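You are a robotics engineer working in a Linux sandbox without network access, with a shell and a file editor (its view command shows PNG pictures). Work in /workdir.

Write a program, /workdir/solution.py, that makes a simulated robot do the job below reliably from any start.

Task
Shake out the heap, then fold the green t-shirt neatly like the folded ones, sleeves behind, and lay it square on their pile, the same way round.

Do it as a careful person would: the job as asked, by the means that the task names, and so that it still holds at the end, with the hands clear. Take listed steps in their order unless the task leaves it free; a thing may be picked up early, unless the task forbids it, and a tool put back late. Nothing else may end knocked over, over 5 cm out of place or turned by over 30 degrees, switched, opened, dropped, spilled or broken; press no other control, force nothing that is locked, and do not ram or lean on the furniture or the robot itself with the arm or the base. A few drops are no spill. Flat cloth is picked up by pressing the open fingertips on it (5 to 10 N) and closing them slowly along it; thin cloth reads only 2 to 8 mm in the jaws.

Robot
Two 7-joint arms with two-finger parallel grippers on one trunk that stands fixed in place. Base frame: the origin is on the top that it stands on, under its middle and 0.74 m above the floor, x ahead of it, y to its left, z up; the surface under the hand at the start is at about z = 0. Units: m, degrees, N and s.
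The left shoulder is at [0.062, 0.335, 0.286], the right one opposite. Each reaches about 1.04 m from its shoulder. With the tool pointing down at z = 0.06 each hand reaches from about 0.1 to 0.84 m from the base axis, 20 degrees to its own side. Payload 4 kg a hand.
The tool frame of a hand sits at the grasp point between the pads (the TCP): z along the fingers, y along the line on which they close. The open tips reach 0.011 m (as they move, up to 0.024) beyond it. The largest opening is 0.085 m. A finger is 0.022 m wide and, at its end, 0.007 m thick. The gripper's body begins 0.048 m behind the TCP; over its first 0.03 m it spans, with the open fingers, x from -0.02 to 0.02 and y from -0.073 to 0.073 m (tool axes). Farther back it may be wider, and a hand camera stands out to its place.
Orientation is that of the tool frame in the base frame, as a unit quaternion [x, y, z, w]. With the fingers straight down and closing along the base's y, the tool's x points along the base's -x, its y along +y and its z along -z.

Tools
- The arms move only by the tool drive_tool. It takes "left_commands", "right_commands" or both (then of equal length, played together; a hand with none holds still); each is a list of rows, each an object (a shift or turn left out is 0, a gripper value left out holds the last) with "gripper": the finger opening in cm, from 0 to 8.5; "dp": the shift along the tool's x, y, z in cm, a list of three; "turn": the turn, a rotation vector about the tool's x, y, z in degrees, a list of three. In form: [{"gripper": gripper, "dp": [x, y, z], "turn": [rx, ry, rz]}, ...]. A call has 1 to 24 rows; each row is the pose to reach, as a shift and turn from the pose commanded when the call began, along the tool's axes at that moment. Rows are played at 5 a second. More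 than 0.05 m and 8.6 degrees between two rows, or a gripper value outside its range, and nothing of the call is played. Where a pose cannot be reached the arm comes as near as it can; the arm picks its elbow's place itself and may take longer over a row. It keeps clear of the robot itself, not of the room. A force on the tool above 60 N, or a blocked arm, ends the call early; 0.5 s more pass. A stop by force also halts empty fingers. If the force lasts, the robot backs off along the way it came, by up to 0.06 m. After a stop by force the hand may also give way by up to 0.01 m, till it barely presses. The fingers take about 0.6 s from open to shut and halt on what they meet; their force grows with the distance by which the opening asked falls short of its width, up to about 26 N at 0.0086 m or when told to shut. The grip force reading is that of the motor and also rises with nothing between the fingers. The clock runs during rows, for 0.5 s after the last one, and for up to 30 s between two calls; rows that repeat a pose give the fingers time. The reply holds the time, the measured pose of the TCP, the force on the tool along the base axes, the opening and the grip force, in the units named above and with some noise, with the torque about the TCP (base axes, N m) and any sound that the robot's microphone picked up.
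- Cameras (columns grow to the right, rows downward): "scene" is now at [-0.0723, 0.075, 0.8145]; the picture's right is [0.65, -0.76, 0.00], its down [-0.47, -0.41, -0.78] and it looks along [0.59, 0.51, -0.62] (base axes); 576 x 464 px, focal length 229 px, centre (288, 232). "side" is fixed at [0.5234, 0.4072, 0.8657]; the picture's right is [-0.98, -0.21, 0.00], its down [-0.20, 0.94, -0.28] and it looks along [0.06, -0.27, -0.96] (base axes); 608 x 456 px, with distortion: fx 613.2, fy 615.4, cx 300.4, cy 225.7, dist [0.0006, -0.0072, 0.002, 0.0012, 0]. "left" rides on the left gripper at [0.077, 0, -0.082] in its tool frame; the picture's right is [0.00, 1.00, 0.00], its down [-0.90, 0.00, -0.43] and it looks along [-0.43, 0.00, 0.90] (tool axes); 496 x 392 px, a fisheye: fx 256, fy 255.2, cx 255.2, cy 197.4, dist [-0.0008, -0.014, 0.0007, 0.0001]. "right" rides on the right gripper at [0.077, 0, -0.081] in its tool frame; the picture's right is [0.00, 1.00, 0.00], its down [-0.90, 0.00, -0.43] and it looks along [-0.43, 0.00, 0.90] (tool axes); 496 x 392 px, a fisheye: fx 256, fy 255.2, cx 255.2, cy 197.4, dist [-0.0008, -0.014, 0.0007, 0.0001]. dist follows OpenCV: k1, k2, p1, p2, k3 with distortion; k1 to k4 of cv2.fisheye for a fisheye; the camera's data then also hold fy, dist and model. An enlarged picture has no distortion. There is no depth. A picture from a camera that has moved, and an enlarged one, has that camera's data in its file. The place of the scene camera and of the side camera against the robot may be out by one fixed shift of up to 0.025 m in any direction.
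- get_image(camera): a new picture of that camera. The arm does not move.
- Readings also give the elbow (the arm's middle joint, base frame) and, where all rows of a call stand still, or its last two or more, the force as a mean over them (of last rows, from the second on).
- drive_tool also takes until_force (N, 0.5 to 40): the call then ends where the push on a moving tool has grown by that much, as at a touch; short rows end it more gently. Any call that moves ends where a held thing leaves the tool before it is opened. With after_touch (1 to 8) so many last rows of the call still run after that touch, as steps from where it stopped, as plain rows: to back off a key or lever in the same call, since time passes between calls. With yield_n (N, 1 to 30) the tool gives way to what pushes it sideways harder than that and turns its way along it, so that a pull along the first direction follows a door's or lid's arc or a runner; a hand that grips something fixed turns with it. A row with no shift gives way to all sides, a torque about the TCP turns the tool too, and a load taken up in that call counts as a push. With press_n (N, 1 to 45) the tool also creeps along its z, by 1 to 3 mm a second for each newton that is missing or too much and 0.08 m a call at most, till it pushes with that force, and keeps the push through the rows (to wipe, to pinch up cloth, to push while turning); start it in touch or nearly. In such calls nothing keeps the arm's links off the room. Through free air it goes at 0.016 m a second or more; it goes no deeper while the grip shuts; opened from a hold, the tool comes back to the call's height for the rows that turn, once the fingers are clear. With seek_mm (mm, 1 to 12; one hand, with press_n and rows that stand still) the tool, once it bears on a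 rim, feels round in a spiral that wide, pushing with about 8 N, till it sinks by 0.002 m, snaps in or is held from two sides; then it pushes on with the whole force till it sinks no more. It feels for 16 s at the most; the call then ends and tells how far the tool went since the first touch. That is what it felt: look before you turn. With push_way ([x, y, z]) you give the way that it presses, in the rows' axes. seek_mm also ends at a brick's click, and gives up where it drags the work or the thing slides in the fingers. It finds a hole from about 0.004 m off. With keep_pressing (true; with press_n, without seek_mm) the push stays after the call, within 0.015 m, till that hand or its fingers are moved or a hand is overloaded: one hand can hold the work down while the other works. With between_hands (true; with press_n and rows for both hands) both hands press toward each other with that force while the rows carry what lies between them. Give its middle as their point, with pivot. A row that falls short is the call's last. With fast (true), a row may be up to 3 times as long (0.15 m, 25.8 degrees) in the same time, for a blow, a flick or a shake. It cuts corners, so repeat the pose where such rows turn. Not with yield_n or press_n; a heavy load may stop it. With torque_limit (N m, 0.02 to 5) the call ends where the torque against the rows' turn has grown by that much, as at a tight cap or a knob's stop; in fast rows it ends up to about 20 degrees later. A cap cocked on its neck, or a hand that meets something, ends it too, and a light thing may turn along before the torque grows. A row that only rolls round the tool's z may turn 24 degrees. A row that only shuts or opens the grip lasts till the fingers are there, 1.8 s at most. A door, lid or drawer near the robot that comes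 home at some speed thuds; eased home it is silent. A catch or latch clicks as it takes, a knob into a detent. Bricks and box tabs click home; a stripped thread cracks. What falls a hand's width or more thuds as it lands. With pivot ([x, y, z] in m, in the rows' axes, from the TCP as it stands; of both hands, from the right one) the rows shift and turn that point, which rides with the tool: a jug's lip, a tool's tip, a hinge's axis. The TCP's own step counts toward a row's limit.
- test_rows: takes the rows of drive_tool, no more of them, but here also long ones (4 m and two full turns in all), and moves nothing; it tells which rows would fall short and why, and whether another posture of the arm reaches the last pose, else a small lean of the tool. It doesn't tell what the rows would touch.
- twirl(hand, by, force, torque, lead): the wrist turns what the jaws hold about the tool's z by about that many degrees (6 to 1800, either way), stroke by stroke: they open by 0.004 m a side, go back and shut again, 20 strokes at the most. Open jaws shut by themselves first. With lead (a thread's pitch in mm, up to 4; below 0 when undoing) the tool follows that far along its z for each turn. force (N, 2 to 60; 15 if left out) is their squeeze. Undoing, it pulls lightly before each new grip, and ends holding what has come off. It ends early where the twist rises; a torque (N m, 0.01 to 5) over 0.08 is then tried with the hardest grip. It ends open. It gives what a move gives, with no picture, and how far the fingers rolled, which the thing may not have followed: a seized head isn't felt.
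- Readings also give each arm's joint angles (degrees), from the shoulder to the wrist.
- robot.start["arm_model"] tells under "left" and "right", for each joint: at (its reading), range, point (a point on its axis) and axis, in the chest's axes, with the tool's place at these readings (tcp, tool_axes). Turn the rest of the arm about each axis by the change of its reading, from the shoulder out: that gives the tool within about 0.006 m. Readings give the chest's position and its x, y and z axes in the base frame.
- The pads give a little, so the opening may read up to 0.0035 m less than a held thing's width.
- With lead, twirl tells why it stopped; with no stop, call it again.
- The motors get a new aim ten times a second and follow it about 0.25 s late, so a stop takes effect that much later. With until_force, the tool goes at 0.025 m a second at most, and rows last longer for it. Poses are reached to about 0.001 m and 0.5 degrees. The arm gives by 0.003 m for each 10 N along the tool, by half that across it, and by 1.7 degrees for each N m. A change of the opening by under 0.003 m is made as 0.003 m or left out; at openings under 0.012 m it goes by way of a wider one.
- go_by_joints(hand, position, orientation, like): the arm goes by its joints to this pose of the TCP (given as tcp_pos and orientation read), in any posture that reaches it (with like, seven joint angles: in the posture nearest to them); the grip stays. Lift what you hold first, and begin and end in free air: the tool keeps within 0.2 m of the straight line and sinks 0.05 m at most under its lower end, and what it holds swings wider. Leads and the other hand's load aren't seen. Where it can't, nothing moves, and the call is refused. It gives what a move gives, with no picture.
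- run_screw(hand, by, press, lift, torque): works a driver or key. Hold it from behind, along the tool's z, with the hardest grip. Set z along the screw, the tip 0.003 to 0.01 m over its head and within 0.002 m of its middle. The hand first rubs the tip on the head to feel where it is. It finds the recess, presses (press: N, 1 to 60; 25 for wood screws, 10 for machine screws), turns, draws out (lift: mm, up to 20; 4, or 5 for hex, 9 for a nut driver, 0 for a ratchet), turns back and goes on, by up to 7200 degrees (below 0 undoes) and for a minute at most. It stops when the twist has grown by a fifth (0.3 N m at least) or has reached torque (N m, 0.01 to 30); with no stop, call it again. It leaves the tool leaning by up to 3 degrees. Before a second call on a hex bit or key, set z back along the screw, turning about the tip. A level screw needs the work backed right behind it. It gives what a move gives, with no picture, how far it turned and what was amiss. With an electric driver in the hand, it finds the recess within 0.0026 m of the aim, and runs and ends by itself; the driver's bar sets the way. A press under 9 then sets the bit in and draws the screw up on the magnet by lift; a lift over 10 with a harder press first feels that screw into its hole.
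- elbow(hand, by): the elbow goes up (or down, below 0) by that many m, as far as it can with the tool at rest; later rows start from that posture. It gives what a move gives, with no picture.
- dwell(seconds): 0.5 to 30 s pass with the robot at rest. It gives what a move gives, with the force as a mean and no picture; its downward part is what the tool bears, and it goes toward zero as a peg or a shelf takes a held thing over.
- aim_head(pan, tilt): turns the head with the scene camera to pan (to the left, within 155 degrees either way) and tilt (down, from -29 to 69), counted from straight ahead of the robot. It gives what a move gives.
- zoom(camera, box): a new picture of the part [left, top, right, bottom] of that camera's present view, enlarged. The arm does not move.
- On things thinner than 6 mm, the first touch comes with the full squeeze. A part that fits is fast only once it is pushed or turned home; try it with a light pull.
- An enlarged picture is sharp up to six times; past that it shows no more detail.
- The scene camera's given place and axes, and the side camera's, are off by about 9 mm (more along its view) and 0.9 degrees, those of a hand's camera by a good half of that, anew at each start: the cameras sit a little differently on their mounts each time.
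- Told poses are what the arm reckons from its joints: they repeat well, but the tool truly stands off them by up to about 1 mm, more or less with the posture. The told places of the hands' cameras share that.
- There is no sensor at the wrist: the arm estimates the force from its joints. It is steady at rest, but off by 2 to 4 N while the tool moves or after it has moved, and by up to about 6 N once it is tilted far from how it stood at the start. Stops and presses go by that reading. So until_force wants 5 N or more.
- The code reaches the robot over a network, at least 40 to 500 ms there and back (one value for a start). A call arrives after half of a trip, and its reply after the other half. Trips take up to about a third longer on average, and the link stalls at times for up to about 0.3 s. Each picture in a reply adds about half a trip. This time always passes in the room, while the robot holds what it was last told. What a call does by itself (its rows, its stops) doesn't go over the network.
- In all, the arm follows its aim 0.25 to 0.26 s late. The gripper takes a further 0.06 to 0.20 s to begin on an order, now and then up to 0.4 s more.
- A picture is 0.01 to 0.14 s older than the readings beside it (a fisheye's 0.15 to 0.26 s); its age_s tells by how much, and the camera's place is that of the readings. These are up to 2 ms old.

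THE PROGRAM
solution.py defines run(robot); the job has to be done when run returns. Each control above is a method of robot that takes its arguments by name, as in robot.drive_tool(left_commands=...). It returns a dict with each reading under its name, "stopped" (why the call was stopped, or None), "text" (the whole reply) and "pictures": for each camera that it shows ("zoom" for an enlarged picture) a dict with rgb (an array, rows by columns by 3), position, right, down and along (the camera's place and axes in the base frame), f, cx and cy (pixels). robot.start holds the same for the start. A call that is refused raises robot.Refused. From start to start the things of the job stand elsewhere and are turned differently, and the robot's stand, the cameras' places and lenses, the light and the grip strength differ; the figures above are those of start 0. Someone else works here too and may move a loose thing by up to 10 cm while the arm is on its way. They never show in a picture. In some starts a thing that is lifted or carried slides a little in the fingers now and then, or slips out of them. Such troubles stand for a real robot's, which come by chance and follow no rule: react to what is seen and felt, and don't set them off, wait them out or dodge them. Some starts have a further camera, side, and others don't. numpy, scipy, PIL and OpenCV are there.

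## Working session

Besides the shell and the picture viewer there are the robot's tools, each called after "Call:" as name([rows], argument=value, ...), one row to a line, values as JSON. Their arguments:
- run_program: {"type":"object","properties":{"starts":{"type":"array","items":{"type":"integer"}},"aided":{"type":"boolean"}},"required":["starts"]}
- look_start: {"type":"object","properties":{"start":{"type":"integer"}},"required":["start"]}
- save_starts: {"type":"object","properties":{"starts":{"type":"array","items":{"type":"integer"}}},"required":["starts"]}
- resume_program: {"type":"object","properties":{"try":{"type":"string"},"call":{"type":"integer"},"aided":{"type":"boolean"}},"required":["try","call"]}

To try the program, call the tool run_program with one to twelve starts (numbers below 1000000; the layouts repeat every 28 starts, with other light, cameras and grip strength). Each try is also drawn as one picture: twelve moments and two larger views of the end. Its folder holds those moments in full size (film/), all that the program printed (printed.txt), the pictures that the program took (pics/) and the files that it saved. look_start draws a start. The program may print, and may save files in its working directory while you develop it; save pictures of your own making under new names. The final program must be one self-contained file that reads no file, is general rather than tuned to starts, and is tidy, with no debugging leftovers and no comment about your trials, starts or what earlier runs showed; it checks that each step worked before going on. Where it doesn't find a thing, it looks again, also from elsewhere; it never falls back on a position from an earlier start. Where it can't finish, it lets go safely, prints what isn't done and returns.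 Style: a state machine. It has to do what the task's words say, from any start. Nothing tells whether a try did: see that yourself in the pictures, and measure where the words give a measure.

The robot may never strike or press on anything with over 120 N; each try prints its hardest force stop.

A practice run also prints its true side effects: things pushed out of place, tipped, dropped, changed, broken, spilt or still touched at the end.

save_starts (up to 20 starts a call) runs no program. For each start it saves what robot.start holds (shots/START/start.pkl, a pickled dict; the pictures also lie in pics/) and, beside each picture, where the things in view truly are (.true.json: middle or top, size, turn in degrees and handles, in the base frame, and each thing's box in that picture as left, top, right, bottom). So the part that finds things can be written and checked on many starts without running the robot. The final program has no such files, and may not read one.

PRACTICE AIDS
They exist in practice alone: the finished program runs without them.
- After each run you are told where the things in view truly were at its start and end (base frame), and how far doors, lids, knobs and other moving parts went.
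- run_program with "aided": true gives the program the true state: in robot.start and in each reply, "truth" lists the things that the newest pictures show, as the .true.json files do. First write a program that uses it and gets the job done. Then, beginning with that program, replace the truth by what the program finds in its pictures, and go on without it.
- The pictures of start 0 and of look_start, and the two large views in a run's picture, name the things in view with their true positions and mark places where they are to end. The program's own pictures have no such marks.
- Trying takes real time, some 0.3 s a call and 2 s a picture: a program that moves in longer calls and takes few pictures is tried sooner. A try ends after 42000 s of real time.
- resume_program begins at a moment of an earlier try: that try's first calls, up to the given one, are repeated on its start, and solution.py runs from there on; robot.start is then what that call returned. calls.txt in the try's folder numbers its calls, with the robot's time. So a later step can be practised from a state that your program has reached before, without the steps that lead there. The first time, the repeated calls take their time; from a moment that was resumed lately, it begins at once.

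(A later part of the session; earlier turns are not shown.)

```bash
cd /workdir; cat dev/vis.py
```

```text
import math
import numpy as np
import cv2
from scipy.spatial.transform import Rotation as Rot


def unit(deg):
    a = np.radians(deg)
    return np.stack([np.cos(a), np.sin(a)], -1)


def angle_of(v):
    return math.degrees(math.atan2(v[1], v[0]))


def wrap(deg):
    return (deg + 180.0) % 360.0 - 180.0


def turned(points, deg):
    c, s = unit(deg)
    return np.asarray(points, float) @ np.array([[c, s], [-s, c]])


class Grid:
    """A top-down raster of the base frame: columns run along x, rows along y."""

    def __init__(self, low, high, res):
        self.low, self.res = np.array(low, float), res
        self.cols, self.rows = np.ceil((np.array(high) - self.low) / res).astype(int)
        self.xy = self.world(np.stack(np.meshgrid(np.arange(self.cols), np.arange(self.rows)), -1))

    @classmethod
    def around(cls, centre, half, res):
        return cls(np.array(centre[:2]) - half, np.array(centre[:2]) + half, res)

    def world(self, cells):
        return self.low + np.asarray(cells) * self.res

    def cells(self, xy):
        return (np.asarray(xy) - self.low) / self.res

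    def read(self, image, xy):
        c = np.rint(self.cells(xy)).astype(int)
        return image[np.clip(c[..., 1], 0, self.rows - 1), np.clip(c[..., 0], 0, self.cols - 1)]

    def fill(self, *polygons):
        mask = np.zeros((self.rows, self.cols), np.uint8)
        for p in polygons:
            cv2.fillPoly(mask, [np.rint(self.cells(p) * 16).astype(np.int32)], 1, shift=4)
        return mask

    def depth(self, mask):
        """Distance to the mask's edge, above zero inside."""
        m = mask.astype(np.uint8)
        inner = cv2.distanceTransform(m, cv2.DIST_L2, 5)
        outer = cv2.distanceTransform(1 - m, cv2.DIST_L2, 5)
        return np.where(m > 0, inner - 0.5, 0.5 - outer) * self.res


class View:
    """A picture with its camera; fix is a shift and a turn of the camera in its own axes."""

    def __init__(self, pic, fix=None):
        self.pic, self.rgb = pic, np.asarray(pic['rgb'])
        self.axes = Rot.from_matrix(np.array([pic['right'], pic['down'], pic['along']], float).T).as_matrix()
        self.at = np.array(pic['position'], float)
        if fix is not None:
            self.at = self.at + self.axes @ fix[:3]
            self.axes = self.axes @ Rot.from_rotvec(fix[3:]).as_matrix()
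        self.focal = np.array([pic['f'], pic.get('fy', pic['f'])], float)
        self.centre = np.array([pic['cx'], pic['cy']], float) - 0.5
        self.fisheye = pic.get('model') == 'fisheye'

    def _bend(self, theta):
        k, t2 = self.pic['dist'], theta * theta
        return 1 + t2 * (k[0] + t2 * (k[1] + t2 * (k[2] + t2 * k[3])))

    def pixels(self, points):
        d = (np.asarray(points, float) - self.at) @ self.axes
        if self.fisheye:
            r = np.maximum(np.hypot(d[..., 0], d[..., 1]), 1e-9)
            theta = np.arctan2(r, d[..., 2])
            scale, seen = theta * self._bend(theta) / r, theta < 1.0
        else:
            scale, seen = 1 / np.maximum(d[..., 2], 1e-3), d[..., 2] > 0.02
        return np.where(seen[..., None], self.centre + self.focal * d[..., :2] * scale[..., None], -1e4)

    def rays(self, pixels):
        """Unit rays through the pixels, in the camera's own axes."""
        q = (np.asarray(pixels, float) - self.centre) / self.focal
        r = np.maximum(np.linalg.norm(q, axis=-1, keepdims=True), 1e-9)
        theta = np.arctan(r)
        if self.fisheye:
            theta = r
            for _ in range(5):
                theta = r / self._bend(theta)
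        return np.concatenate([q / r * np.sin(theta), np.cos(theta)], -1)

    def on_plane(self, pixels, z):
        d = self.rays(pixels) @ self.axes.T
        return self.at[:2] + d[..., :2] * (z - self.at[2]) / np.minimum(d[..., 2:], -1e-6)

    def top_down(self, grid, z=0.0):
        """The picture laid onto the plane at height z, and where it has anything to show."""
        uv = self.pixels(np.dstack([grid.xy, np.full(grid.xy.shape[:2], z)])).astype(np.float32)
        rows, cols = self.rgb.shape[:2]
        seen = (uv[..., 0] > 1) & (uv[..., 0] < cols - 2) & (uv[..., 1] > 1) & (uv[..., 1] < rows - 2)
        return cv2.remap(self.rgb, uv[..., 0], uv[..., 1], cv2.INTER_LINEAR), seen


def log_colour(rgb, blur=1.0):
    return np.log(cv2.GaussianBlur(rgb.astype(np.float32), (0, 0), blur) + 8.0)


def green_mask(rgb, blur=0.8):
    c = log_colour(rgb, blur)
    return (c[..., 1] - c[..., 0] > 0.07) & (c[..., 1] - c[..., 2] > 0.03) & (rgb[..., 1] > 22)


def yellowness(rgb):
    c = log_colour(rgb)
    return c[..., 1] - 0.5 * (c[..., 0] + c[..., 2])


def warm_mask(rgb):
    c = log_colour(rgb)
    return (c[..., 0] - c[..., 2] > 0.25) & (rgb[..., 0] > 40)


def blobs(mask):
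    count, labels, stats, _ = cv2.connectedComponentsWithStats(mask.astype(np.uint8))
    return [labels == i for i in sorted(range(1, count), key=lambda i: -stats[i, cv2.CC_STAT_AREA])[:4]]


def rectangle(centre, size, deg):
    return np.asarray(centre) + turned(np.array([[1, 1], [-1, 1], [-1, -1], [1, -1]]) * np.array(size) / 2, deg)


ROOM = Grid((-0.3, -1.0), (1.1, 1.0), 0.01)
TRAY_SIZE = (0.30, 0.25)


def find_tray(view):
    """The best dark frame round a lighter pile: (score, centre, direction of the long side)."""
    rgb, seen = view.top_down(ROOM, 0.015)
    tint = np.where(seen, yellowness(rgb), 0).astype(np.float32)
    kernel = Grid.around((0, 0), 0.225, ROOM.res)
    kernel = Grid(kernel.low + 0.005, -kernel.low, ROOM.res)
    best = (-1.0, None, 0.0)
    for deg in range(0, 180, 6):
        def mean(centre, size):
            k = kernel.fill(rectangle(turned(centre, deg), size, deg)).astype(np.float32)
            return cv2.filter2D(tint, -1, k / k.sum())
        a, b = np.array(TRAY_SIZE) / 2 - 0.012
        sides = [mean((a, 0), (0.01, 2 * b)), mean((-a, 0), (0.01, 2 * b)),
                 mean((0, b), (2 * a, 0.01)), mean((0, -b), (2 * a, 0.01))]
        score = mean((0, 0), (0.19, 0.15)) - 0.5 * np.max(sides, 0) - 0.5 * np.mean(sides, 0)
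        score[np.linalg.norm(ROOM.xy, axis=-1) > 1.0] = -1
        row, col = np.unravel_index(score.argmax(), score.shape)
        if score[row, col] > best[0]:
            best = (float(score[row, col]), ROOM.xy[row, col], float(deg))
    return best


def find_table(views, known, along):
    """The table as a rectangle that holds the robot's foot and the known points."""
    votes = np.zeros((ROOM.rows, ROOM.cols), np.float32)
    inner = ROOM.fill(cv2.convexHull(np.float32([(0, 0), *known]))[:, 0]) > 0
    for view in views:
        rgb, seen = view.top_down(ROOM)
        seen &= warm_mask(rgb)
        if (seen & inner).sum() > 100:
            tint = yellowness(rgb)
            votes += seen * np.clip((tint - np.percentile(tint[seen & inner], 60) + 0.06) / 0.03, -1, 1)
    votes = np.where(inner, 1, np.clip(votes, -1, 1) - 0.1).astype(np.float32)
    local = Grid((0, -0.9), (1.1, 0.9), 0.01)
    middle, best = local.rows // 2, None
    ahead = along + 90 * round(wrap(angle_of(np.mean(known, 0)) - along) / 90)
    for deg in np.arange(ahead - 15, ahead + 15.1, 1.0):
        sums = ROOM.read(votes, turned(local.xy, deg)).cumsum(1)
        left, right = sums[middle:].cumsum(0), sums[middle - 1::-1].cumsum(0)
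        total = left.max(0) + right.max(0)
        far = int(total.argmax())
        if best is None or total[far] > best[0]:
            best = (total[far], deg, far * 0.01, left[:, far].argmax() * 0.01, -0.01 - right[:, far].argmax() * 0.01)
    _, deg, far, left, right = best
    cut = 0.07
    return turned([(-0.3, left), (far - cut, left), (far, left - cut), (far, right + cut), (far - cut, right), (-0.3, right)], deg)


def find_green(views):
    """Where the largest green patch within reach lies, roughly."""
    found = []
    for view in views:
        rgb, seen = view.top_down(ROOM, 0.03)
        near = (np.linalg.norm(ROOM.xy, axis=-1) < 1.0) & (ROOM.xy[..., 0] > -0.1)
        for blob in blobs(green_mask(rgb, 0.5) & seen & near)[:1]:
            if blob.sum() * ROOM.res ** 2 > 0.004:
                found.append(ROOM.xy[blob].mean(0))
    return np.median(found, 0) if found else None
```

```bash
cd /workdir; cat dev/mot.py; cat dev/exp3.py
```

```text
import math, time, json
import numpy as np
import cv2
from scipy.spatial.transform import Rotation as Rot
from vis import *

HANDS = ('left', 'right')
SIDE = {'left': 1.0, 'right': -1.0}
OTHER = {'left': 'right', 'right': 'left'}
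UPPER_ARM, FOREARM, WRIST_TO_TCP = 0.421, 0.314, 0.309
FINGERS_DOWN = Rot.from_quat([1, 0, 0, 0])


class Failed(Exception):
    """A step did not do what it should."""


def shoulder(hand):
    return np.array([0.06, 0.33 * SIDE[hand], 0.286])


def bearing(hand, xy):
    return angle_of(np.asarray(xy)[:2] - shoulder(hand)[:2])


def pose(xy, z, heading, lean=(0.0, 0.0), grip=np.nan):
    """Place, direction of the tool's x, lean of the fingers from the vertical, opening."""
    return np.array([xy[0], xy[1], z, heading, lean[0], lean[1], grip], float)


def orientation(p):
    return Rot.from_rotvec([p[5], -p[4], 0], degrees=True) * Rot.from_euler('z', p[3], degrees=True) * FINGERS_DOWN


def tip_length(opening):
    """How far the fingertips reach beyond the TCP at this opening."""
    return 0.024 - 0.0572 * (0.996 - math.sqrt(1 - (opening / 0.1144 - 0.087) ** 2))


def reach_margin(hand, xy, z, outward):
    """How much room the arm has at a pose whose fingers lean away from the shoulder by `outward`."""
    s, c = math.sin(math.radians(outward)), math.cos(math.radians(outward))
    r = np.linalg.norm(np.asarray(xy) - shoulder(hand)[:2], axis=-1) - WRIST_TO_TCP * s
    h = z + WRIST_TO_TCP * c - shoulder(hand)[2]
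    d = np.hypot(r, h)
    bend = np.arccos(np.clip((FOREARM ** 2 + d * d - UPPER_ARM ** 2) / (2 * FOREARM * d), -1, 1))
    wrist = np.degrees(np.arctan2(h, r) - bend) + 90 - outward
    post = np.linalg.norm(xy, axis=-1) - WRIST_TO_TCP * s * 0.5 - 0.17
    other = np.linalg.norm(np.asarray(xy) - shoulder(OTHER[hand])[:2], axis=-1) - 0.24
    return np.minimum.reduce([0.727 - d, d - 0.25, r - 0.16, (114 - wrist) * 0.004, post, other])


def lean_for(hand, xy, z, most=50):
    options = np.arange(0, most + 1, 5)
    room = np.array([reach_margin(hand, xy, z, a) for a in options])
    return options[(np.minimum(room, 0.015) - 0.0002 * options).argmax()] * unit(bearing(hand, xy))


def can_reach(hand, xy, z, most):
    return np.max([reach_margin(hand, xy, z, a) for a in np.arange(0, most + 1, 5)], 0)


class Rig:
    """The robot's arms and cameras."""

    def __init__(self, robot):
        self.robot, self.last = robot, robot.start
        self.heading = {h: 0.0 for h in HANDS}
        self.fix = {h: np.zeros(6) for h in HANDS}
        self.mount = {}
        for h in HANDS:
            view, tool = View(robot.start['pictures'][h]), self.turn_of(h).as_matrix()
            self.mount[h] = (tool.T @ (view.at - self.place(h)), tool.T @ view.axes, view.pic)
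        self.n = 0

    def call(self, name, **args):
        t = time.time()
        try:
            reply = getattr(self.robot, name)(**args)
        except self.robot.Refused as refusal:
            raise Failed(f'{name} was refused: {refusal}') from None
        if 'left_tcp_pos' in reply:
            self.last = reply
        self.n += 1
        self.reply = reply
        with open('log.jsonl', 'a') as f: f.write(json.dumps({'n': self.n, 'name': name, 'kw': args, 'real': time.time() - t, 'rep': {k: v for k, v in reply.items() if k != 'pictures'}}, default=str) + '\n')
        print('#%d %s real %.0f clock %s %s' % (self.n, name, time.time() - t, reply.get('clock'), reply.get('stopped') or ''), {k: v for k, v in args.items() if 'commands' not in k and name == 'drive_tool'} or '', flush=True)
        extra = [l for l in reply['text'].split('\n') if l.split(':')[0] not in reply]
        if extra and name not in ('zoom', 'get_image'): print('      NOTE', extra)
        if name == 'drive_tool':
            for h in HANDS:
                if h + '_commands' in args:
                    print('     ', h[0], len(args[h + '_commands']), reply[h + '_tcp_pos'], 'F', reply[h + '_force'], 'w', reply[h + '_grip_width'], reply[h + '_finger_force'], [int(a) for a in reply[h + '_joint angles']])
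        return reply

    def place(self, hand):
        return np.array(self.last[hand + '_tcp_pos'], float)

    def turn_of(self, hand):
        return Rot.from_quat(self.last[hand + '_orientation'])

    def force(self, hand):
        return np.array(self.last[hand + '_force'], float)

    def opening(self, hand):
        return self.last[hand + '_grip_width']

    def pose(self, hand):
        turn = self.turn_of(hand)
        z = turn.apply([0, 0, 1])
        lean = math.degrees(math.acos(np.clip(-z[2], -1, 1))) * unit(angle_of(z))
        x = (Rot.from_rotvec([-lean[1], lean[0], 0], degrees=True) * turn).apply([1, 0, 0])
        self.heading[hand] += wrap(angle_of(x) - self.heading[hand])
        return pose(self.place(hand), self.place(hand)[2], self.heading[hand], lean)

    def settle_posture(self, hand, goal):
        """Go to a pose by the joints, elbow up and the last joint well inside its range."""
        side, az = SIDE[hand], bearing(hand, goal)
        like = [-az * side, 25, 0, 85, 0, 70, wrap(az - goal[3]) * side]
        self.call('go_by_joints', hand=hand, position=goal[:3].tolist(),
                  orientation=orientation(goal).as_quat().tolist(), like=[float(a) for a in like])
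        self.heading[hand] = goal[3]

    def play(self, rows, **options):
        """Play equally long lists of poses, one for each row; returns why it stopped, if it did."""
        count = len(next(iter(rows.values())))
        size = math.ceil(count / math.ceil(count / 24))
        for first in range(0, count, size):
            args = {}
            for hand, poses in rows.items():
                back, origin = self.turn_of(hand).inv(), self.place(hand)
                args[hand + '_commands'] = [
                    {'dp': (back.apply(p[:3] - origin) * 100).tolist(),
                     'turn': (back * orientation(p)).as_rotvec(degrees=True).tolist(),
                     **({} if np.isnan(p[6]) else {'gripper': float(p[6] * 100)})}
                    for p in poses[first:first + size]]
            stopped = self.call('drive_tool', **args, **options)['stopped']
            for hand, poses in rows.items():
                aim = poses[first:first + size][-1]
                short = np.linalg.norm(self.place(hand) - aim[:3]) > 0.015
                self.heading[hand] = (poses[first][3] + aim[3]) / 2 if stopped or short else aim[3]
                if short and not stopped and 'press_n' not in options:
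                    stopped = f'the {hand} arm fell short'
            if stopped:
                return stopped
        return None

    def rows(self, goals, speed, rest=0):
        """Rows that take the hands through their goals together, at this speed in m/s."""
        goals = {h: np.atleast_2d(g) for h, g in goals.items()}
        now = {h: self.pose(h) for h in goals}
        rows = {h: [] for h in goals}
        step, turn = speed / 5, 22.0 if speed > 0.25 else 7.8
        for k in range(max(len(g) for g in goals.values())):
            aim = {h: g[min(k, len(g) - 1)] for h, g in goals.items()}
            count = max(max(np.linalg.norm(aim[h][:3] - now[h][:3]) / step,
                            np.linalg.norm(aim[h][3:6] - now[h][3:6]) / turn, 0.5) for h in goals)
            for share in np.linspace(0, 1, math.ceil(count) + 1)[1:]:
                for h in goals:
                    rows[h].append(np.append(now[h][:6] + share * (aim[h][:6] - now[h][:6]), aim[h][6]))
            now = aim
        return {h: r + r[-1:] * rest for h, r in rows.items()}

    def move(self, goals, speed=0.24, rest=0, **options):
        if speed > 0.25:
            options['fast'] = True
        stopped = self.play(self.rows(goals, speed, rest), **options)
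        if stopped:
            raise Failed(stopped)

    def picture(self, camera):
        return View(self.call('get_image', camera=camera)['pictures'][camera], self.fix.get(camera))

    def close_up(self, hand, centre, half):
        """An enlarged picture of a round patch of the table."""
        offset, axes, pic = self.mount[hand]
        tool = self.turn_of(hand).as_matrix()
        right, down, along = (tool @ axes).T
        view = View({**pic, 'position': self.place(hand) + tool @ offset, 'right': right, 'down': down, 'along': along})
        rim = np.asarray(centre)[:2] + half * unit(np.arange(0, 360, 30))
        uv = view.pixels(np.column_stack([rim, np.full(len(rim), 0.02)]))
        size = view.rgb.shape[1::-1]
        box = np.clip([uv.min(0), uv.max(0)], 0, size).ravel().round().astype(int).tolist()
        return View(self.call('zoom', camera=hand, box=box)['pictures']['zoom'], self.fix[hand])

    def view_pose(self, hand, target, height):
        """A pose from which the hand's camera looks down on the target, clear of the fingers."""
        az = bearing(hand, target)
        for outward in np.arange(7, 60, 4):
            p = pose((0, 0), 0, az, outward * unit(az), 0.085)
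            eye = np.append(target[:2] - height * math.tan(math.radians(outward - 7)) * unit(az), height)
            p[:3] = eye - orientation(p).apply(self.mount[hand][0])
            if reach_margin(hand, p[:2], p[2], outward) > 0.015:
                break
        return p
import sys; sys.path.insert(0, '/workdir/dev')
import pickle
from mot import *

def which(robot):
    for i in range(28):
        s = pickle.load(open(f'/workdir/shots/{i}/start.pkl', 'rb'))
        if np.allclose(s['left_tcp_pos'], robot.start['left_tcp_pos'], atol=0.002) and np.allclose(s['right_tcp_pos'], robot.start['right_tcp_pos'], atol=0.002): return i

def park(h): return pose((0.36, 0.36 * SIDE[h]), 0.36, 0, grip=0.085)

class Exp:
    def __init__(s, robot):
        s.r = Rig(robot); s.things = {}; s.note(robot.start)
    def note(s, rep):
        t = rep.get('truth'); t = t.get('things') if isinstance(t, dict) else t
        for x in t or []: s.things[x['name']] = x
        s.g = s.things['green t-shirt']
    def show(s, tag):
        s.note(s.r.reply); print('TRUTH', tag, {k: v for k, v in s.g.items() if k not in ('name', 'box', 'corners')})
    def nearest(s, xy): return min(HANDS, key=lambda h: abs(np.linalg.norm(xy - shoulder(h)[:2]) - 0.42))
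    def look(s, xy, half, height, tag, raw=False):
        h = s.nearest(xy); r = s.r
        goals = {h: r.view_pose(h, xy, height), OTHER[h]: park(OTHER[h])}
        for k in HANDS:
            p = r.pose(k)
            if p[2] < 0.2: p[2] = 0.2; p[4:6] = lean_for(k, p, 0.2) if False else p[4:6]
            goals[k] = [p, goals[k]]
        r.move(goals, 0.5, rest=1)
        if raw: r.picture(h)
        v = r.close_up(h, xy, half); s.show(tag)
        return v
    def setup(s):
        t = s.things['laundry tray']; phi = wrap(t['yaw'] + 180); c = turned(t['centre'][:2], -phi)
        table = turned([(-0.3, c[1] + 0.17), (c[0] + 0.14, c[1] + 0.17), (c[0] + 0.14, c[1] - 0.48), (c[0] + 0.05, c[1] - 0.57), (-0.3, c[1] - 0.57)], phi)
        table = pickle.load(open('/workdir/dev/layouts.pkl', 'rb'))[s.i]['table']
        m = ROOM.fill(table); m[ROOM.fill(rectangle(t['centre'][:2], (0.25, 0.3), phi)) > 0] = 0
        for q, rad in (((0, 0), 0.075), ((0.06, 0.33), 0.06), ((0.06, -0.33), 0.06)): m[np.linalg.norm(ROOM.xy - q, axis=-1) < rad] = 0
        s.free = ROOM.depth(m)
        s.low = {h: np.maximum(can_reach(h, ROOM.xy, 0.03, 0), can_reach(h, ROOM.xy, 0.03, 20) - 0.05) for h in HANDS}
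        s.mid = {h: can_reach(h, ROOM.xy, 0.22, 30) for h in HANDS}
        s.high = {h: can_reach(h, ROOM.xy, 0.45, 45) for h in HANDS}
    def plan(s, span, trail, hang, ways, alpha_now):
        cen = Grid((0.1, -0.5), (0.8, 0.6), 0.02).xy.reshape(-1, 2); best = None
        for way in ways:
            for al in range(-90, 91, 10):
                f, l = unit(al) * way, unit(al + 90)
                pts = np.array([-a * f + b * l for a, b in trail])
                room = ROOM.read(s.free, cen[:, None] + pts).min(1)
                room = np.minimum(room, ROOM.read(s.free, cen[:, None] - (hang + 0.07) * f + np.outer([-0.1, 0, 0.1], l)).min(1) + 0.02)
                reach = np.min([ROOM.read(m[h], cen + SIDE[h] * span / 2 * l - back * f) for h in HANDS for m, back in ((s.low, 0), (s.mid, hang / 2), (s.high, hang + 0.07))], 0)
                later = np.max([ROOM.read(s.low[h], cen[:, None] + pts) for h in HANDS], 0).min(1)
                score = np.minimum(room, 0.06) + 2 * np.minimum(reach, 0.02) + np.minimum(later, 0.03) - 0.0001 * abs(al) - 0.0001 * abs(al - alpha_now) + 0.01 * room
                k = score.argmax()
                if best is None or score[k] > best[0]: best = (score[k], cen[k], al, way, room[k], reach[k], later[k])
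        print('PLAN', best)
        return best[1:4]
    def heading(s, h, axis, places, turn):
        def cost(psi):
            return max(abs(psi + t - bearing(h, p)) for p, t in zip(places, turn))
        return min((wrap(axis + 90) + 180 * k for k in range(-3, 4)), key=cost)
    def pinch(s, at, mode, w=0.055):
        r = s.r
        hover = {h: pose(p[:2], 0.16, p[3], lean_for(h, p[:2], 0.16, 40), w) for h, p in at.items()}
        r.move(hover, 0.5, rest=1)
        zt = lambda p, o, gap: gap + tip_length(o) * math.cos(math.radians(np.linalg.norm(p[4:6]))) + 0.011 * math.sin(math.radians(np.linalg.norm(p[4:6])))
        tipfix = lambda p: p[:2] - 0.022 * np.sin(np.radians(np.linalg.norm(p[4:6]))) * unit(angle_of(p[4:6]))
        r.move({h: [pose(tipfix(p), 0.05, p[3], p[4:6], w), pose(tipfix(p), zt(p, w, 0.006), p[3], p[4:6], w)] for h, p in at.items()}, 0.2)
        ws = np.linspace(w, 0, 7)[1:]
        if mode == 0:
            rows = {h: [pose(tipfix(p), zt(p, w, 0.0005), p[3], p[4:6])] * 2 + [pose(tipfix(p) + 0.0003 * (i % 2), zt(p, o, 0.0005), p[3], p[4:6], o) for i, o in enumerate(ws)] for h, p in at.items()}
            print(r.play({h: v + [v[-1] + [0, 0, 0.0005 * k, 0, 0, 0, 0] for k in (1, 2, 3)] for h, v in rows.items()}))
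        elif mode == 1:
            P = {h: r.pose(h) for h in at}
            print(r.play({h: [p] * 3 + [np.append(p[:6] + [0.0004 * (i % 2), 0, 0, 0, 0, 0], o) for i, o in enumerate([*ws, 0, 0])] for h, p in P.items()}, press_n=7))
        else:
            P = {h: r.pose(h) for h in at}
            print(r.play({h: [p] * 3 + [np.append(p[:6], 0.0)] for h, p in P.items()}, press_n=7))
    def pair(s, mid, al, span, z, psi, grip=np.nan, most=45):
        out = {}
        for h in HANDS:
            xy = mid + SIDE[h] * span / 2 * unit(al + 90)
            out[h] = pose(xy, z, psi[h] + al, lean_for(h, xy, z, most), grip)
        return out
    def seq(s, *pairs): return {h: [p[h] for p in pairs] for h in HANDS}
    def cycle(s, pts, axes, span, trail, hang, ways, mode, tag, feel=False, shake=False):
        r = s.r
        d = pts['left'] - pts['right']; a0 = wrap(angle_of(d) - 90); m0 = (pts['left'] + pts['right']) / 2; d0 = np.linalg.norm(d)
        end, al, way = s.plan(span, trail, hang, ways, a0)
        f = unit(al) * way; top = end - (hang + 0.07) * f
        at = {}; psi = {}
        for h in HANDS:
            side = SIDE[h] * span / 2 * unit(al + 90)
            hd = s.heading(h, axes[h], [pts[h], top + side, end + side], [0, al - a0, al - a0])
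            at[h] = pose(pts[h], 0, hd, lean_for(h, pts[h], 0.03, 30)); psi[h] = hd - a0
        print(tag, 'a0', a0, 'd0', d0, at)
        s.pinch(at, mode)
        H = hang + 0.08
        first = min(span, max(d0, 0.28))
        lift = {h: np.append(r.pose(h)[:6] + [0, 0, 0.06, 0, 0, 0], 0.0) for h in HANDS}
        r.move(s.seq(lift, s.pair(0.7 * m0 + 0.3 * top, 0.8 * a0 + 0.2 * al, (d0 + first) / 2, H * 0.75, psi), s.pair(top, al, first, H + 0.03, psi)))
        if feel:
            print(r.play(r.rows(s.pair(top, al, 0.46, H + 0.03, psi), 0.05), until_force=5))
            span = np.linalg.norm(r.place('left') - r.place('right')) - 0.015; print('SPAN', span)
        if shake:
            r.move(s.seq(*[s.pair(top + dx * f, al, span, H + 0.03 + dz, psi) for dx, dz in ((0, -0.07), (0, 0.0), (0, -0.07), (0, 0.0), (0, -0.07), (0, 0))]), 0.7, rest=1)
        r.picture('scene'); s.show(tag + ' hanging')
        r.move(s.seq(s.pair(top + 0.02 * f, al, span, hang + 0.045, psi), s.pair((top + end) / 2 + 0.02 * f, al, span, hang / 2 + 0.03, psi), s.pair(end - 0.04 * f, al, span, 0.045, psi, most=30), s.pair(end, al, span - 0.005, 0.032, psi, most=30)), 0.2)
        P = {h: r.pose(h) for h in HANDS}
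        r.move({h: [np.append(p[:6], 0.05), np.append(p[:6] + [0, 0, 0.04, 0, 0, 0], 0.05)] for h, p in P.items()}, 0.1)
        return end - f * hang / 2

def assign(a, b):
    return {'left': a, 'right': b} if a[1] > b[1] else {'left': b, 'right': a}

def run(robot):
    i = which(robot); e = Exp(robot); r = e.r; e.i = i
    k = [6, 7, 8, 9, 25, 0, 2, 22, 14, 24, 16, 27].index(i)
    mode, hemvar = k % 3, (k // 3) % 3
    print('START', i, 'mode', mode, 'hemvar', hemvar)
    for h in sorted(HANDS, key=lambda h: -SIDE[h] * r.place(h)[1]):
        r.settle_posture(h, pose((0.42, 0.30 * SIDE[h]), 0.42, 0, (20, 0)))
    for h in HANDS: r.picture(h)
    c = np.array(e.g['centre'][:2])
    r.call('aim_head', pan=angle_of(c) * 0.6, tilt=52); r.picture('scene')
    for turn, z, x in ((100, 0.40, 0.40), (-100, 0.30, 0.46)):
        r.move({h: pose((x, 0.22 * SIDE[h]), z, turn * SIDE[h]) for h in HANDS}, 0.5, rest=2)
        for h in HANDS: r.picture(h)
    e.setup()
    pile = np.array(e.things['laundry tray']['centre'][:2])
    e.look(pile, 0.2, 0.42, 'pile', raw=True)
    e.look(c, 0.2, 0.42, 'heap', raw=True)
    A, B = [np.array(p[:2]) for p in e.g['own_corners'][2:]]
    opts = [{'left': A, 'right': B}, {'left': B, 'right': A}]
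    room = lambda o: min(can_reach(h, o[h], 0.03, 15) for h in HANDS) - 0.002 * max(0, abs(wrap(angle_of(o['left'] - o['right']) - 90)) - 80)
    if max(map(room, opts)) < 0.01:
        h = e.nearest(c); o = OTHER[h]
        P = min((A, B), key=lambda p: np.linalg.norm(p - shoulder(o)[:2])); Q = A + B - P
        cen = ROOM.xy.reshape(-1, 2); dq = np.linalg.norm(cen - Q, axis=1)
        sc = np.minimum(e.low[o].ravel(), 0.03) + np.minimum(e.free.ravel(), 0.05) + np.minimum(e.low[h].ravel(), 0.02) - 0.1 * np.linalg.norm(cen - P, axis=1) - np.maximum(dq - 0.33, 0) - np.maximum(0.27 - dq, 0)
        to = cen[sc.argmax()]; turn = wrap(angle_of(to - Q) - angle_of(P - c)); print('PULL', h, P, to, turn)
        hd = e.heading(h, angle_of(P - c), [P, to], [0, turn])
        e.pinch({h: pose(P - 0.005 * unit(angle_of(P - c)), 0, hd, lean_for(h, P, 0.03, 30))}, mode)
        p = r.pose(h)
        r.move({h: [np.append(p[:6] + [0, 0, 0.03, 0, 0, 0], 0), pose(to, 0.05, hd + turn), pose(to, 0.034, hd + turn), pose(to, 0.034, hd + turn, grip=0.05), pose(to, 0.08, hd + turn)]}, 0.2)
        e.look((to + Q) / 2, 0.25, 0.48, 'pulled')
        A, B = [np.array(p[:2]) for p in e.g['own_corners'][2:]]; c = np.array(e.g['centre'][:2])
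        opts = [{'left': A, 'right': B}, {'left': B, 'right': A}]
    o = max(opts, key=room); print('LEFT HAS', 'A' if o['left'] is A else 'B')
    axes = {h: angle_of(o[h] - c) for h in HANDS}
    mid = e.cycle({h: o[h] - 0.005 * unit(axes[h]) for h in HANDS}, axes, 0.37, [(a, b) for a, w in ((0, 0.19), (0.07, 0.17), (0.14, 0.16), (0.21, 0.16), (0.28, 0.16)) for b in np.linspace(-w, w, 7)], 0.26, (1, -1), mode, 'sleeves', feel=True, shake=True)
    e.look(mid, 0.28, 0.52, 'after sleeves')
    o = assign(*[np.array(p[:2]) for p in e.g['own_corners'][:2]])
    l = unit(angle_of(o['left'] - o['right'])); up = unit(angle_of(l) + 90)
    up *= np.sign(up @ (np.array(e.g['centre'][:2]) - o['left']))
    if hemvar == 0: pts = {h: o[h] + 0.02 * up - SIDE[h] * 0.012 * l for h in HANDS}; axes = {h: angle_of(l) for h in HANDS}
    if hemvar == 1: pts = {h: o[h] + 0.012 * up - SIDE[h] * 0.02 * l for h in HANDS}; axes = {h: angle_of(up) for h in HANDS}
    if hemvar == 2: pts = {h: o[h] + 0.015 * up - SIDE[h] * 0.015 * l for h in HANDS}; axes = {h: angle_of(up - SIDE[h] * l) for h in HANDS}
    span = np.linalg.norm(pts['left'] - pts['right']) - (0.01 if hemvar != 1 else -0.005)
    mid = e.cycle(pts, axes, span, [(a, b) for a, w in ((0, 0.15), (0.08, 0.15), (0.16, 0.16), (0.25, 0.21), (0.3, 0.2), (0.36, 0.14)) for b in np.linspace(-w, w, 7)], 0.36, (1, -1), mode, 'hem')
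    e.look(mid, 0.28, 0.52, 'after hem')
    neck = np.array(e.g['neck'][:2]); o = assign(*[np.array(p[:2]) for p in e.g['own_corners'][:2]])
    l = unit(angle_of(o['left'] - o['right'])); up = unit(angle_of(l) + 90); up *= np.sign(up @ (neck - o['left']))
    pts = {h: neck - 0.015 * up + SIDE[h] * 0.11 * l for h in HANDS}
    mid = e.cycle(pts, {h: angle_of(up) for h in HANDS}, 0.222, [(a, b) for a, w in ((0, 0.14), (0.1, 0.21), (0.16, 0.18), (0.22, 0.15), (0.29, 0.15), (0.36, 0.15)) for b in np.linspace(-w, w, 7)], 0.35, (1, -1), mode, 'shoulders')
    e.look(mid, 0.28, 0.52, 'after shoulders')
```

```bash
cd /workdir; for s in 6 7 8 9 0 2 14 24 16 27; do ls runs/006_start$s/pics/*zoom.png | tail -3 | tr '\n' ' '; echo; done > /tmp/z.txt; cat /tmp/z.txt; python3 dev/m.py view/a.jpg 6 1980 $(head -6 /tmp/z.txt); python3 dev/m.py view/b.jpg 6 1980 $(tail -4 /tmp/z.txt); cat dev/m.py
```

```text
runs/006_start6/pics/036_zoom.png runs/006_start6/pics/048_zoom.png runs/006_start6/pics/060_zoom.png 
runs/006_start7/pics/037_zoom.png runs/006_start7/pics/049_zoom.png runs/006_start7/pics/061_zoom.png 
runs/006_start8/pics/037_zoom.png runs/006_start8/pics/050_zoom.png runs/006_start8/pics/061_zoom.png 
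runs/006_start9/pics/037_zoom.png runs/006_start9/pics/050_zoom.png runs/006_start9/pics/061_zoom.png 
runs/006_start0/pics/045_zoom.png runs/006_start0/pics/057_zoom.png runs/006_start0/pics/069_zoom.png 
runs/006_start2/pics/045_zoom.png runs/006_start2/pics/058_zoom.png runs/006_start2/pics/070_zoom.png 
runs/006_start14/pics/031_zoom.png runs/006_start14/pics/046_zoom.png runs/006_start14/pics/058_zoom.png 
runs/006_start24/pics/030_zoom.png runs/006_start24/pics/045_zoom.png runs/006_start24/pics/057_zoom.png 
runs/006_start16/pics/036_zoom.png runs/006_start16/pics/048_zoom.png runs/006_start16/pics/060_zoom.png 
runs/006_start27/pics/045_zoom.png runs/006_start27/pics/057_zoom.png runs/006_start27/pics/070_zoom.png 
import sys, cv2, numpy as np, glob
# usage: m.py out cols width files...
out,cols,W=sys.argv[1],int(sys.argv[2]),int(sys.argv[3]); fs=sys.argv[4:]
ims=[]
for f in fs:
    im=cv2.imread(f); s=W/im.shape[1]; im=cv2.resize(im,None,fx=s,fy=s,interpolation=cv2.INTER_AREA if s<1 else cv2.INTER_CUBIC)[:, :W]
    cv2.putText(im,f.replace('runs/','').replace('/pics/',' ').replace('.png','').replace('.jpg',''),(4,14),0,0.45,(0,0,255),1); ims.append(im)
H=max(i.shape[0] for i in ims)
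ims=[cv2.copyMakeBorder(i,0,H-i.shape[0],0,W-i.shape[1],cv2.BORDER_CONSTANT) for i in ims]
while len(ims)%cols: ims.append(ims[0]*0)
cv2.imwrite(out,np.vstack([np.hstack(ims[r:r+cols]) for r in range(0,len(ims),cols)]))
```

```bash
cd /workdir; python3 dev/m.py view/a.jpg 6 330 $(head -6 /tmp/z.txt); python3 dev/m.py view/b.jpg 6 330 $(tail -4 /tmp/z.txt)
```

```text
(no output)
```

View /workdir/view/a.jpg

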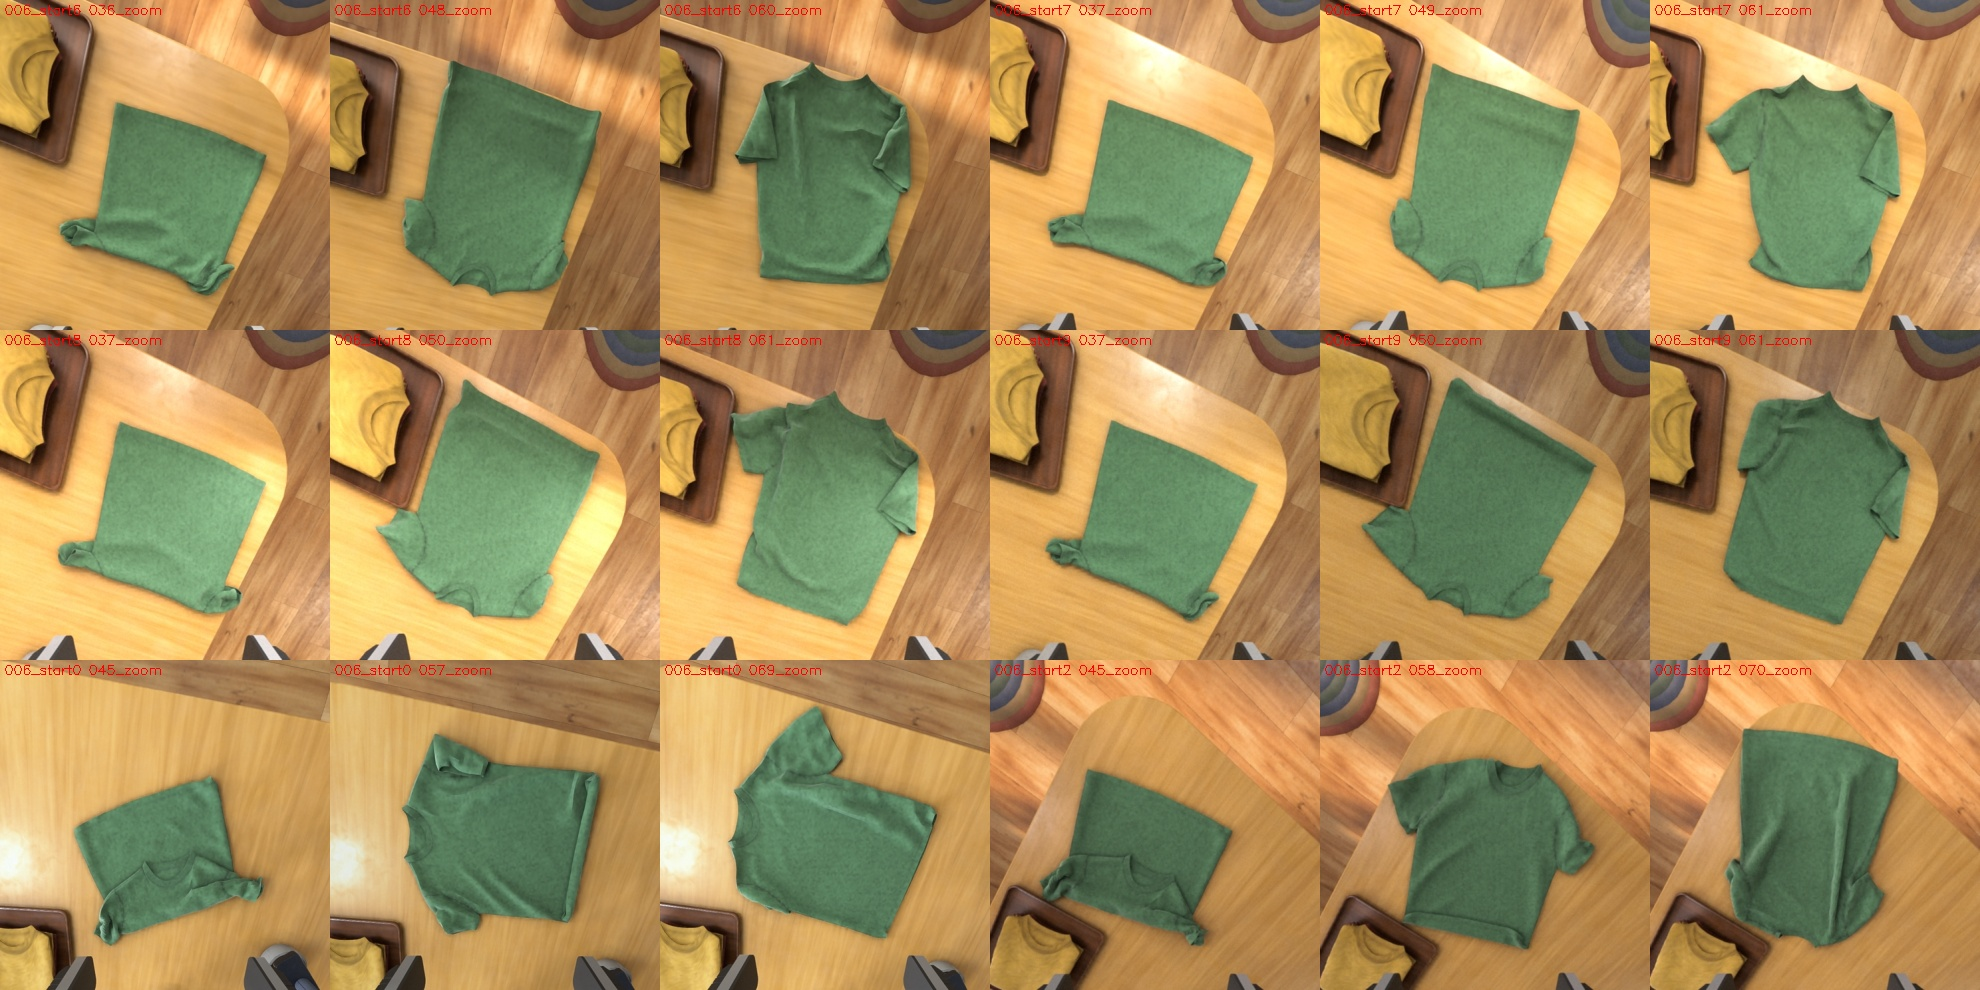

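View /workdir/view/b.jpg

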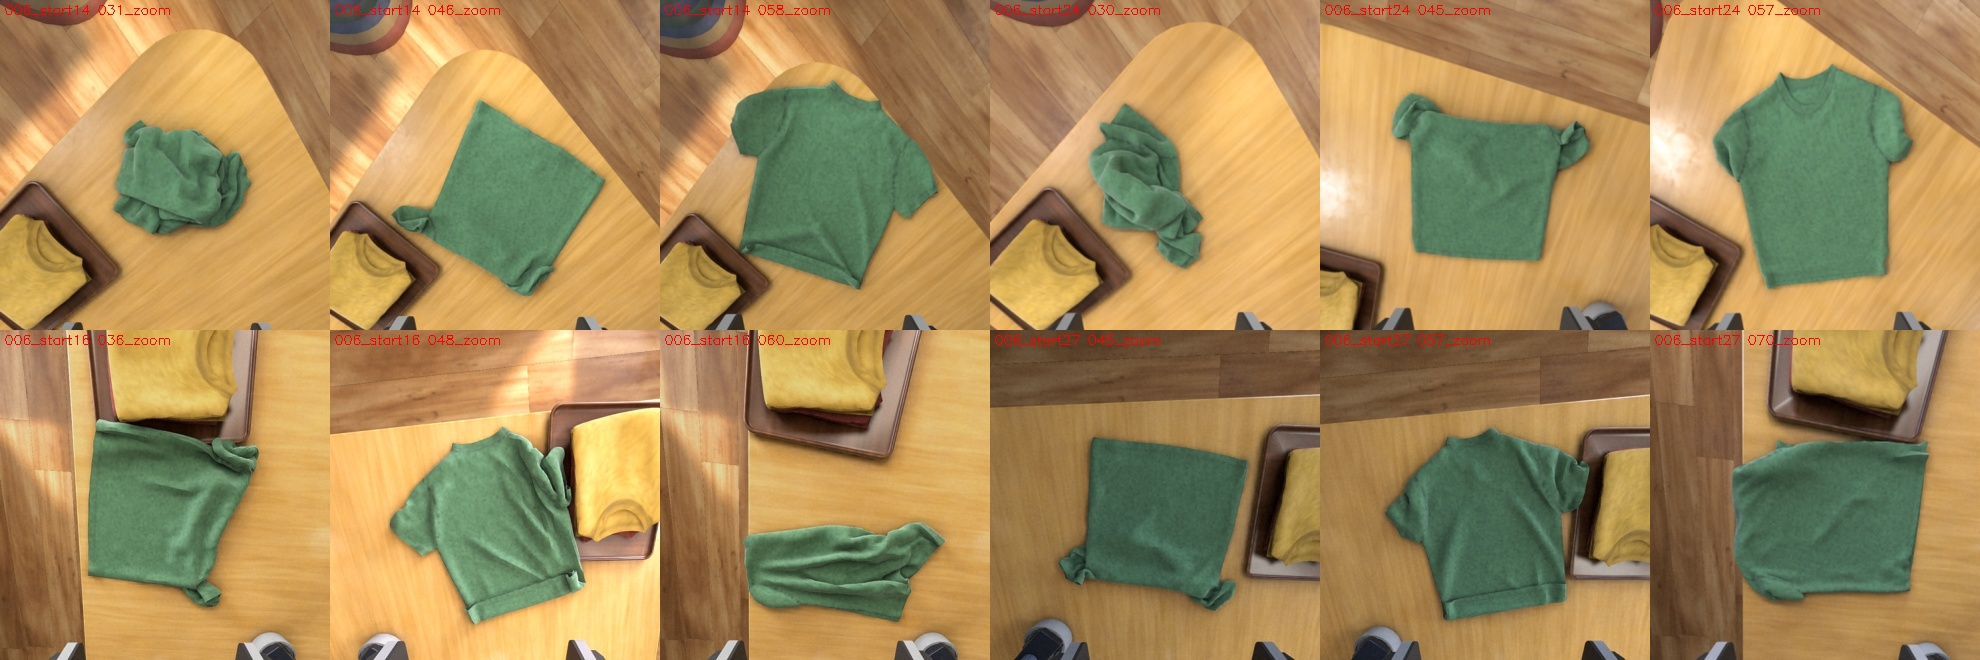

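```bash
cd /workdir; grep -h "TRUTH after hem" runs/006_start{0,2,14,24,7,9}/printed.txt; cat dev/geo.py; cat runs/006_start14/calls.txt | tr '\n' ';'; python3 - <<'E'
import json
t=json.load(open('shots/0/pics/000_side.true.json'))
print(json.dumps(t)[:3000])
E
```

```text
TRUTH after hem {'centre': [0.443, 0.054, 0.005], 'top_z': 0.031, 'own_corners': [[0.211, 0.018, 0.008], [0.436, -0.171, 0.016], [0.636, 0.059, 0.019], [0.356, 0.259, 0.011]], 'lies_open': 0.86, 'neck': [0.574, 0.195, 0.002]}
TRUTH after hem {'centre': [0.496, 0.247, 0.005], 'top_z': 0.028, 'own_corners': [[0.402, 0.459, 0.008], [0.299, 0.186, 0.006], [0.489, 0.031, 0.002], [0.658, 0.409, 0.014]], 'lies_open': 0.84, 'neck': [0.668, 0.168, 0.002]}
TRUTH after hem {'centre': [0.533, 0.318, 0.004], 'top_z': 0.029, 'own_corners': [[0.327, 0.236, 0.008], [0.419, 0.504, 0.02], [0.705, 0.5, -0.024], [0.545, 0.079, 0.01]], 'lies_open': 0.89, 'neck': [0.72, 0.256, 0.002]}
TRUTH after hem {'centre': [0.517, 0.204, 0.005], 'top_z': 0.03, 'own_corners': [[0.323, 0.388, 0.002], [0.274, 0.092, 0.002], [0.57, 0.032, 0.001], [0.627, 0.367, 0.011]], 'lies_open': 0.92, 'neck': [0.709, 0.165, 0.002]}
TRUTH after hem {'centre': [0.461, -0.136, 0.005], 'top_z': 0.034, 'own_corners': [[0.708, -0.237, 0.002], [0.653, 0.057, 0.011], [0.351, 0.023, 0.007], [0.397, -0.313, 0.001]], 'lies_open': 0.92, 'neck': [0.266, -0.167, 0.002]}
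TRUTH after hem {'centre': [0.483, -0.121, 0.004], 'top_z': 0.027, 'own_corners': [[0.695, -0.281, 0.008], [0.701, 0.037, 0.008], [0.372, 0.111, 0.02], [0.397, -0.303, 0.002]], 'lies_open': 0.95, 'neck': [0.288, -0.121, 0.002]}
import numpy as np, cv2, json
def project(p, P):
    P=np.asarray(P,float); d=P-np.asarray(p['position'])
    x=d@np.asarray(p['right']); y=d@np.asarray(p['down']); z=d@np.asarray(p['along'])
    fy=p.get('fy',p['f'])
    if p.get('model')=='fisheye':
        r=np.hypot(x,y); th=np.arctan2(r,z); k=p['dist']; t2=th*th
        s=th*(1+t2*(k[0]+t2*(k[1]+t2*(k[2]+t2*k[3]))))/np.maximum(r,1e-9)
        u,v=x*s,y*s; ok=th<1.25
    else:
        ok=z>0.02; z=np.maximum(z,0.02); u,v=x/z,y/z
        if p.get('model')=='radial':
            k1,k2,p1,p2,k3=p['dist']; r2=np.minimum(u*u+v*v,2); g=1+r2*(k1+r2*(k2+r2*k3))
            u,v=u*g+2*p1*u*v+p2*(r2+2*u*u), v*g+p1*(r2+2*v*v)+2*p2*u*v
    U=p['cx']+p['f']*u; V=p['cy']+fy*v
    return np.stack([np.where(ok,U,-1e4),np.where(ok,V,-1e4)],-1)
def ortho(p,x0,x1,y0,y1,res=0.002,z=0.0):
    xs=np.arange(x1,x0,-res); ys=np.arange(y1,y0,-res)
    X,Y=np.meshgrid(xs,ys,indexing='ij')
    uv=project(p,np.stack([X,Y,np.full_like(X,z)],-1)).astype(np.float32)
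    return cv2.remap(p['rgb'],uv[...,0],uv[...,1],cv2.INTER_LINEAR)
def grid(im,x0,x1,y0,y1,res,step=0.1):
    im=im.copy()
    for x in np.arange(np.ceil(x0/step)*step,x1,step):
        r=int((x1-x)/res); cv2.line(im,(0,r),(im.shape[1],r),(0,0,255),1) ; cv2.putText(im,'%.1f'%x,(0,r-2),0,0.4,(255,255,255),1)
    for y in np.arange(np.ceil(y0/step)*step,y1,step):
        c=int((y1-y)/res); cv2.line(im,(c,0),(c,im.shape[0]),(0,0,255),1); cv2.putText(im,'%.1f'%y,(c,12),0,0.4,(255,255,255),1)
    return im
def loadpic(path):
    p=json.load(open(path[:-4]+'.json')); p['rgb']=cv2.imread(path)[:,:,::-1].copy(); return p
1 8.0 s go_by_joints;2 16.0 s go_by_joints;3 16.3 s get_image;4 16.9 s get_image;5 18.8 s aim_head;6 19.2 s get_image;7 22.7 s drive_tool;8 23.1 s get_image;9 23.8 s get_image;10 28.2 s drive_tool;11 28.6 s get_image;12 29.1 s get_image;13 32.3 s drive_tool;14 32.6 s get_image;15 33.2 s zoom;16 36.0 s drive_tool;17 36.4 s get_image;18 37.0 s zoom;19 39.4 s drive_tool;20 41.0 s drive_tool;21 47.5 s drive_tool;22 51.2 s drive_tool;23 53.4 s drive_tool;24 53.8 s zoom;25 57.7 s drive_tool;26 59.5 s drive_tool;27 66.0 s drive_tool;28 70.2 s drive_tool;29 73.4 s drive_tool;30 75.7 s drive_tool;31 76.1 s get_image;32 80.7 s drive_tool;33 82.8 s drive_tool;34 87.4 s drive_tool;35 87.7 s zoom;36 91.9 s drive_tool;37 93.5 s drive_tool;38 100.0 s drive_tool;39 103.3 s drive_tool;40 103.7 s get_image;41 108.3 s drive_tool;42 110.3 s drive_tool;43 115.0 s drive_tool;44 115.3 s zoom;45 118.8 s drive_tool;46 120.8 s drive_tool;47 123.5 s drive_tool;48 127.6 s drive_tool;49 128.0 s get_image;50 132.6 s drive_tool;51 134.7 s drive_tool;52 136.4 s drive_tool;{"time_s": 0.0, "things": [{"name": "green t-shirt", "centre": [0.623, 0.316, 0.032], "corners": [[0.515, 0.305, 0.002], [0.734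, 0.264, 0.004], [0.736, 0.321, 0.004], [0.523, 0.395, 0.008]], "top_z": 0.111, "own_corners": [[0.69, 0.359, 0.001], [0.63, 0.316, 0.001], [0.531, 0.377, 0.001], [0.709, 0.276, 0.001]], "lies_open": 0.21, "neck": [0.539, 0.294, 0.005], "box": [155, 239, 311, 378]}, {"name": "folded yellow t-shirt", "centre": [0.403, 0.537, 0.037], "size": [0.189, 0.229, 0.021], "yaw": -129.0, "tilt": 0, "foot_top_z": [0.027, 0.048], "box": [291, 413, 400, 459]}, {"name": "folded red t-shirt", "centre": [0.408, 0.542, 0.016], "size": [0.189, 0.229, 0.021], "yaw": -131.0, "tilt": 0, "foot_top_z": [0.004, 0.028]}, {"name": "laundry tray", "centre": [0.402, 0.541, 0.007], "size": [0.25, 0.3, 0.014], "yaw": -130.0, "tilt": 0, "foot_top_z": [0.0, 0.014], "box": [232, 361, 434, 459]}]}
```

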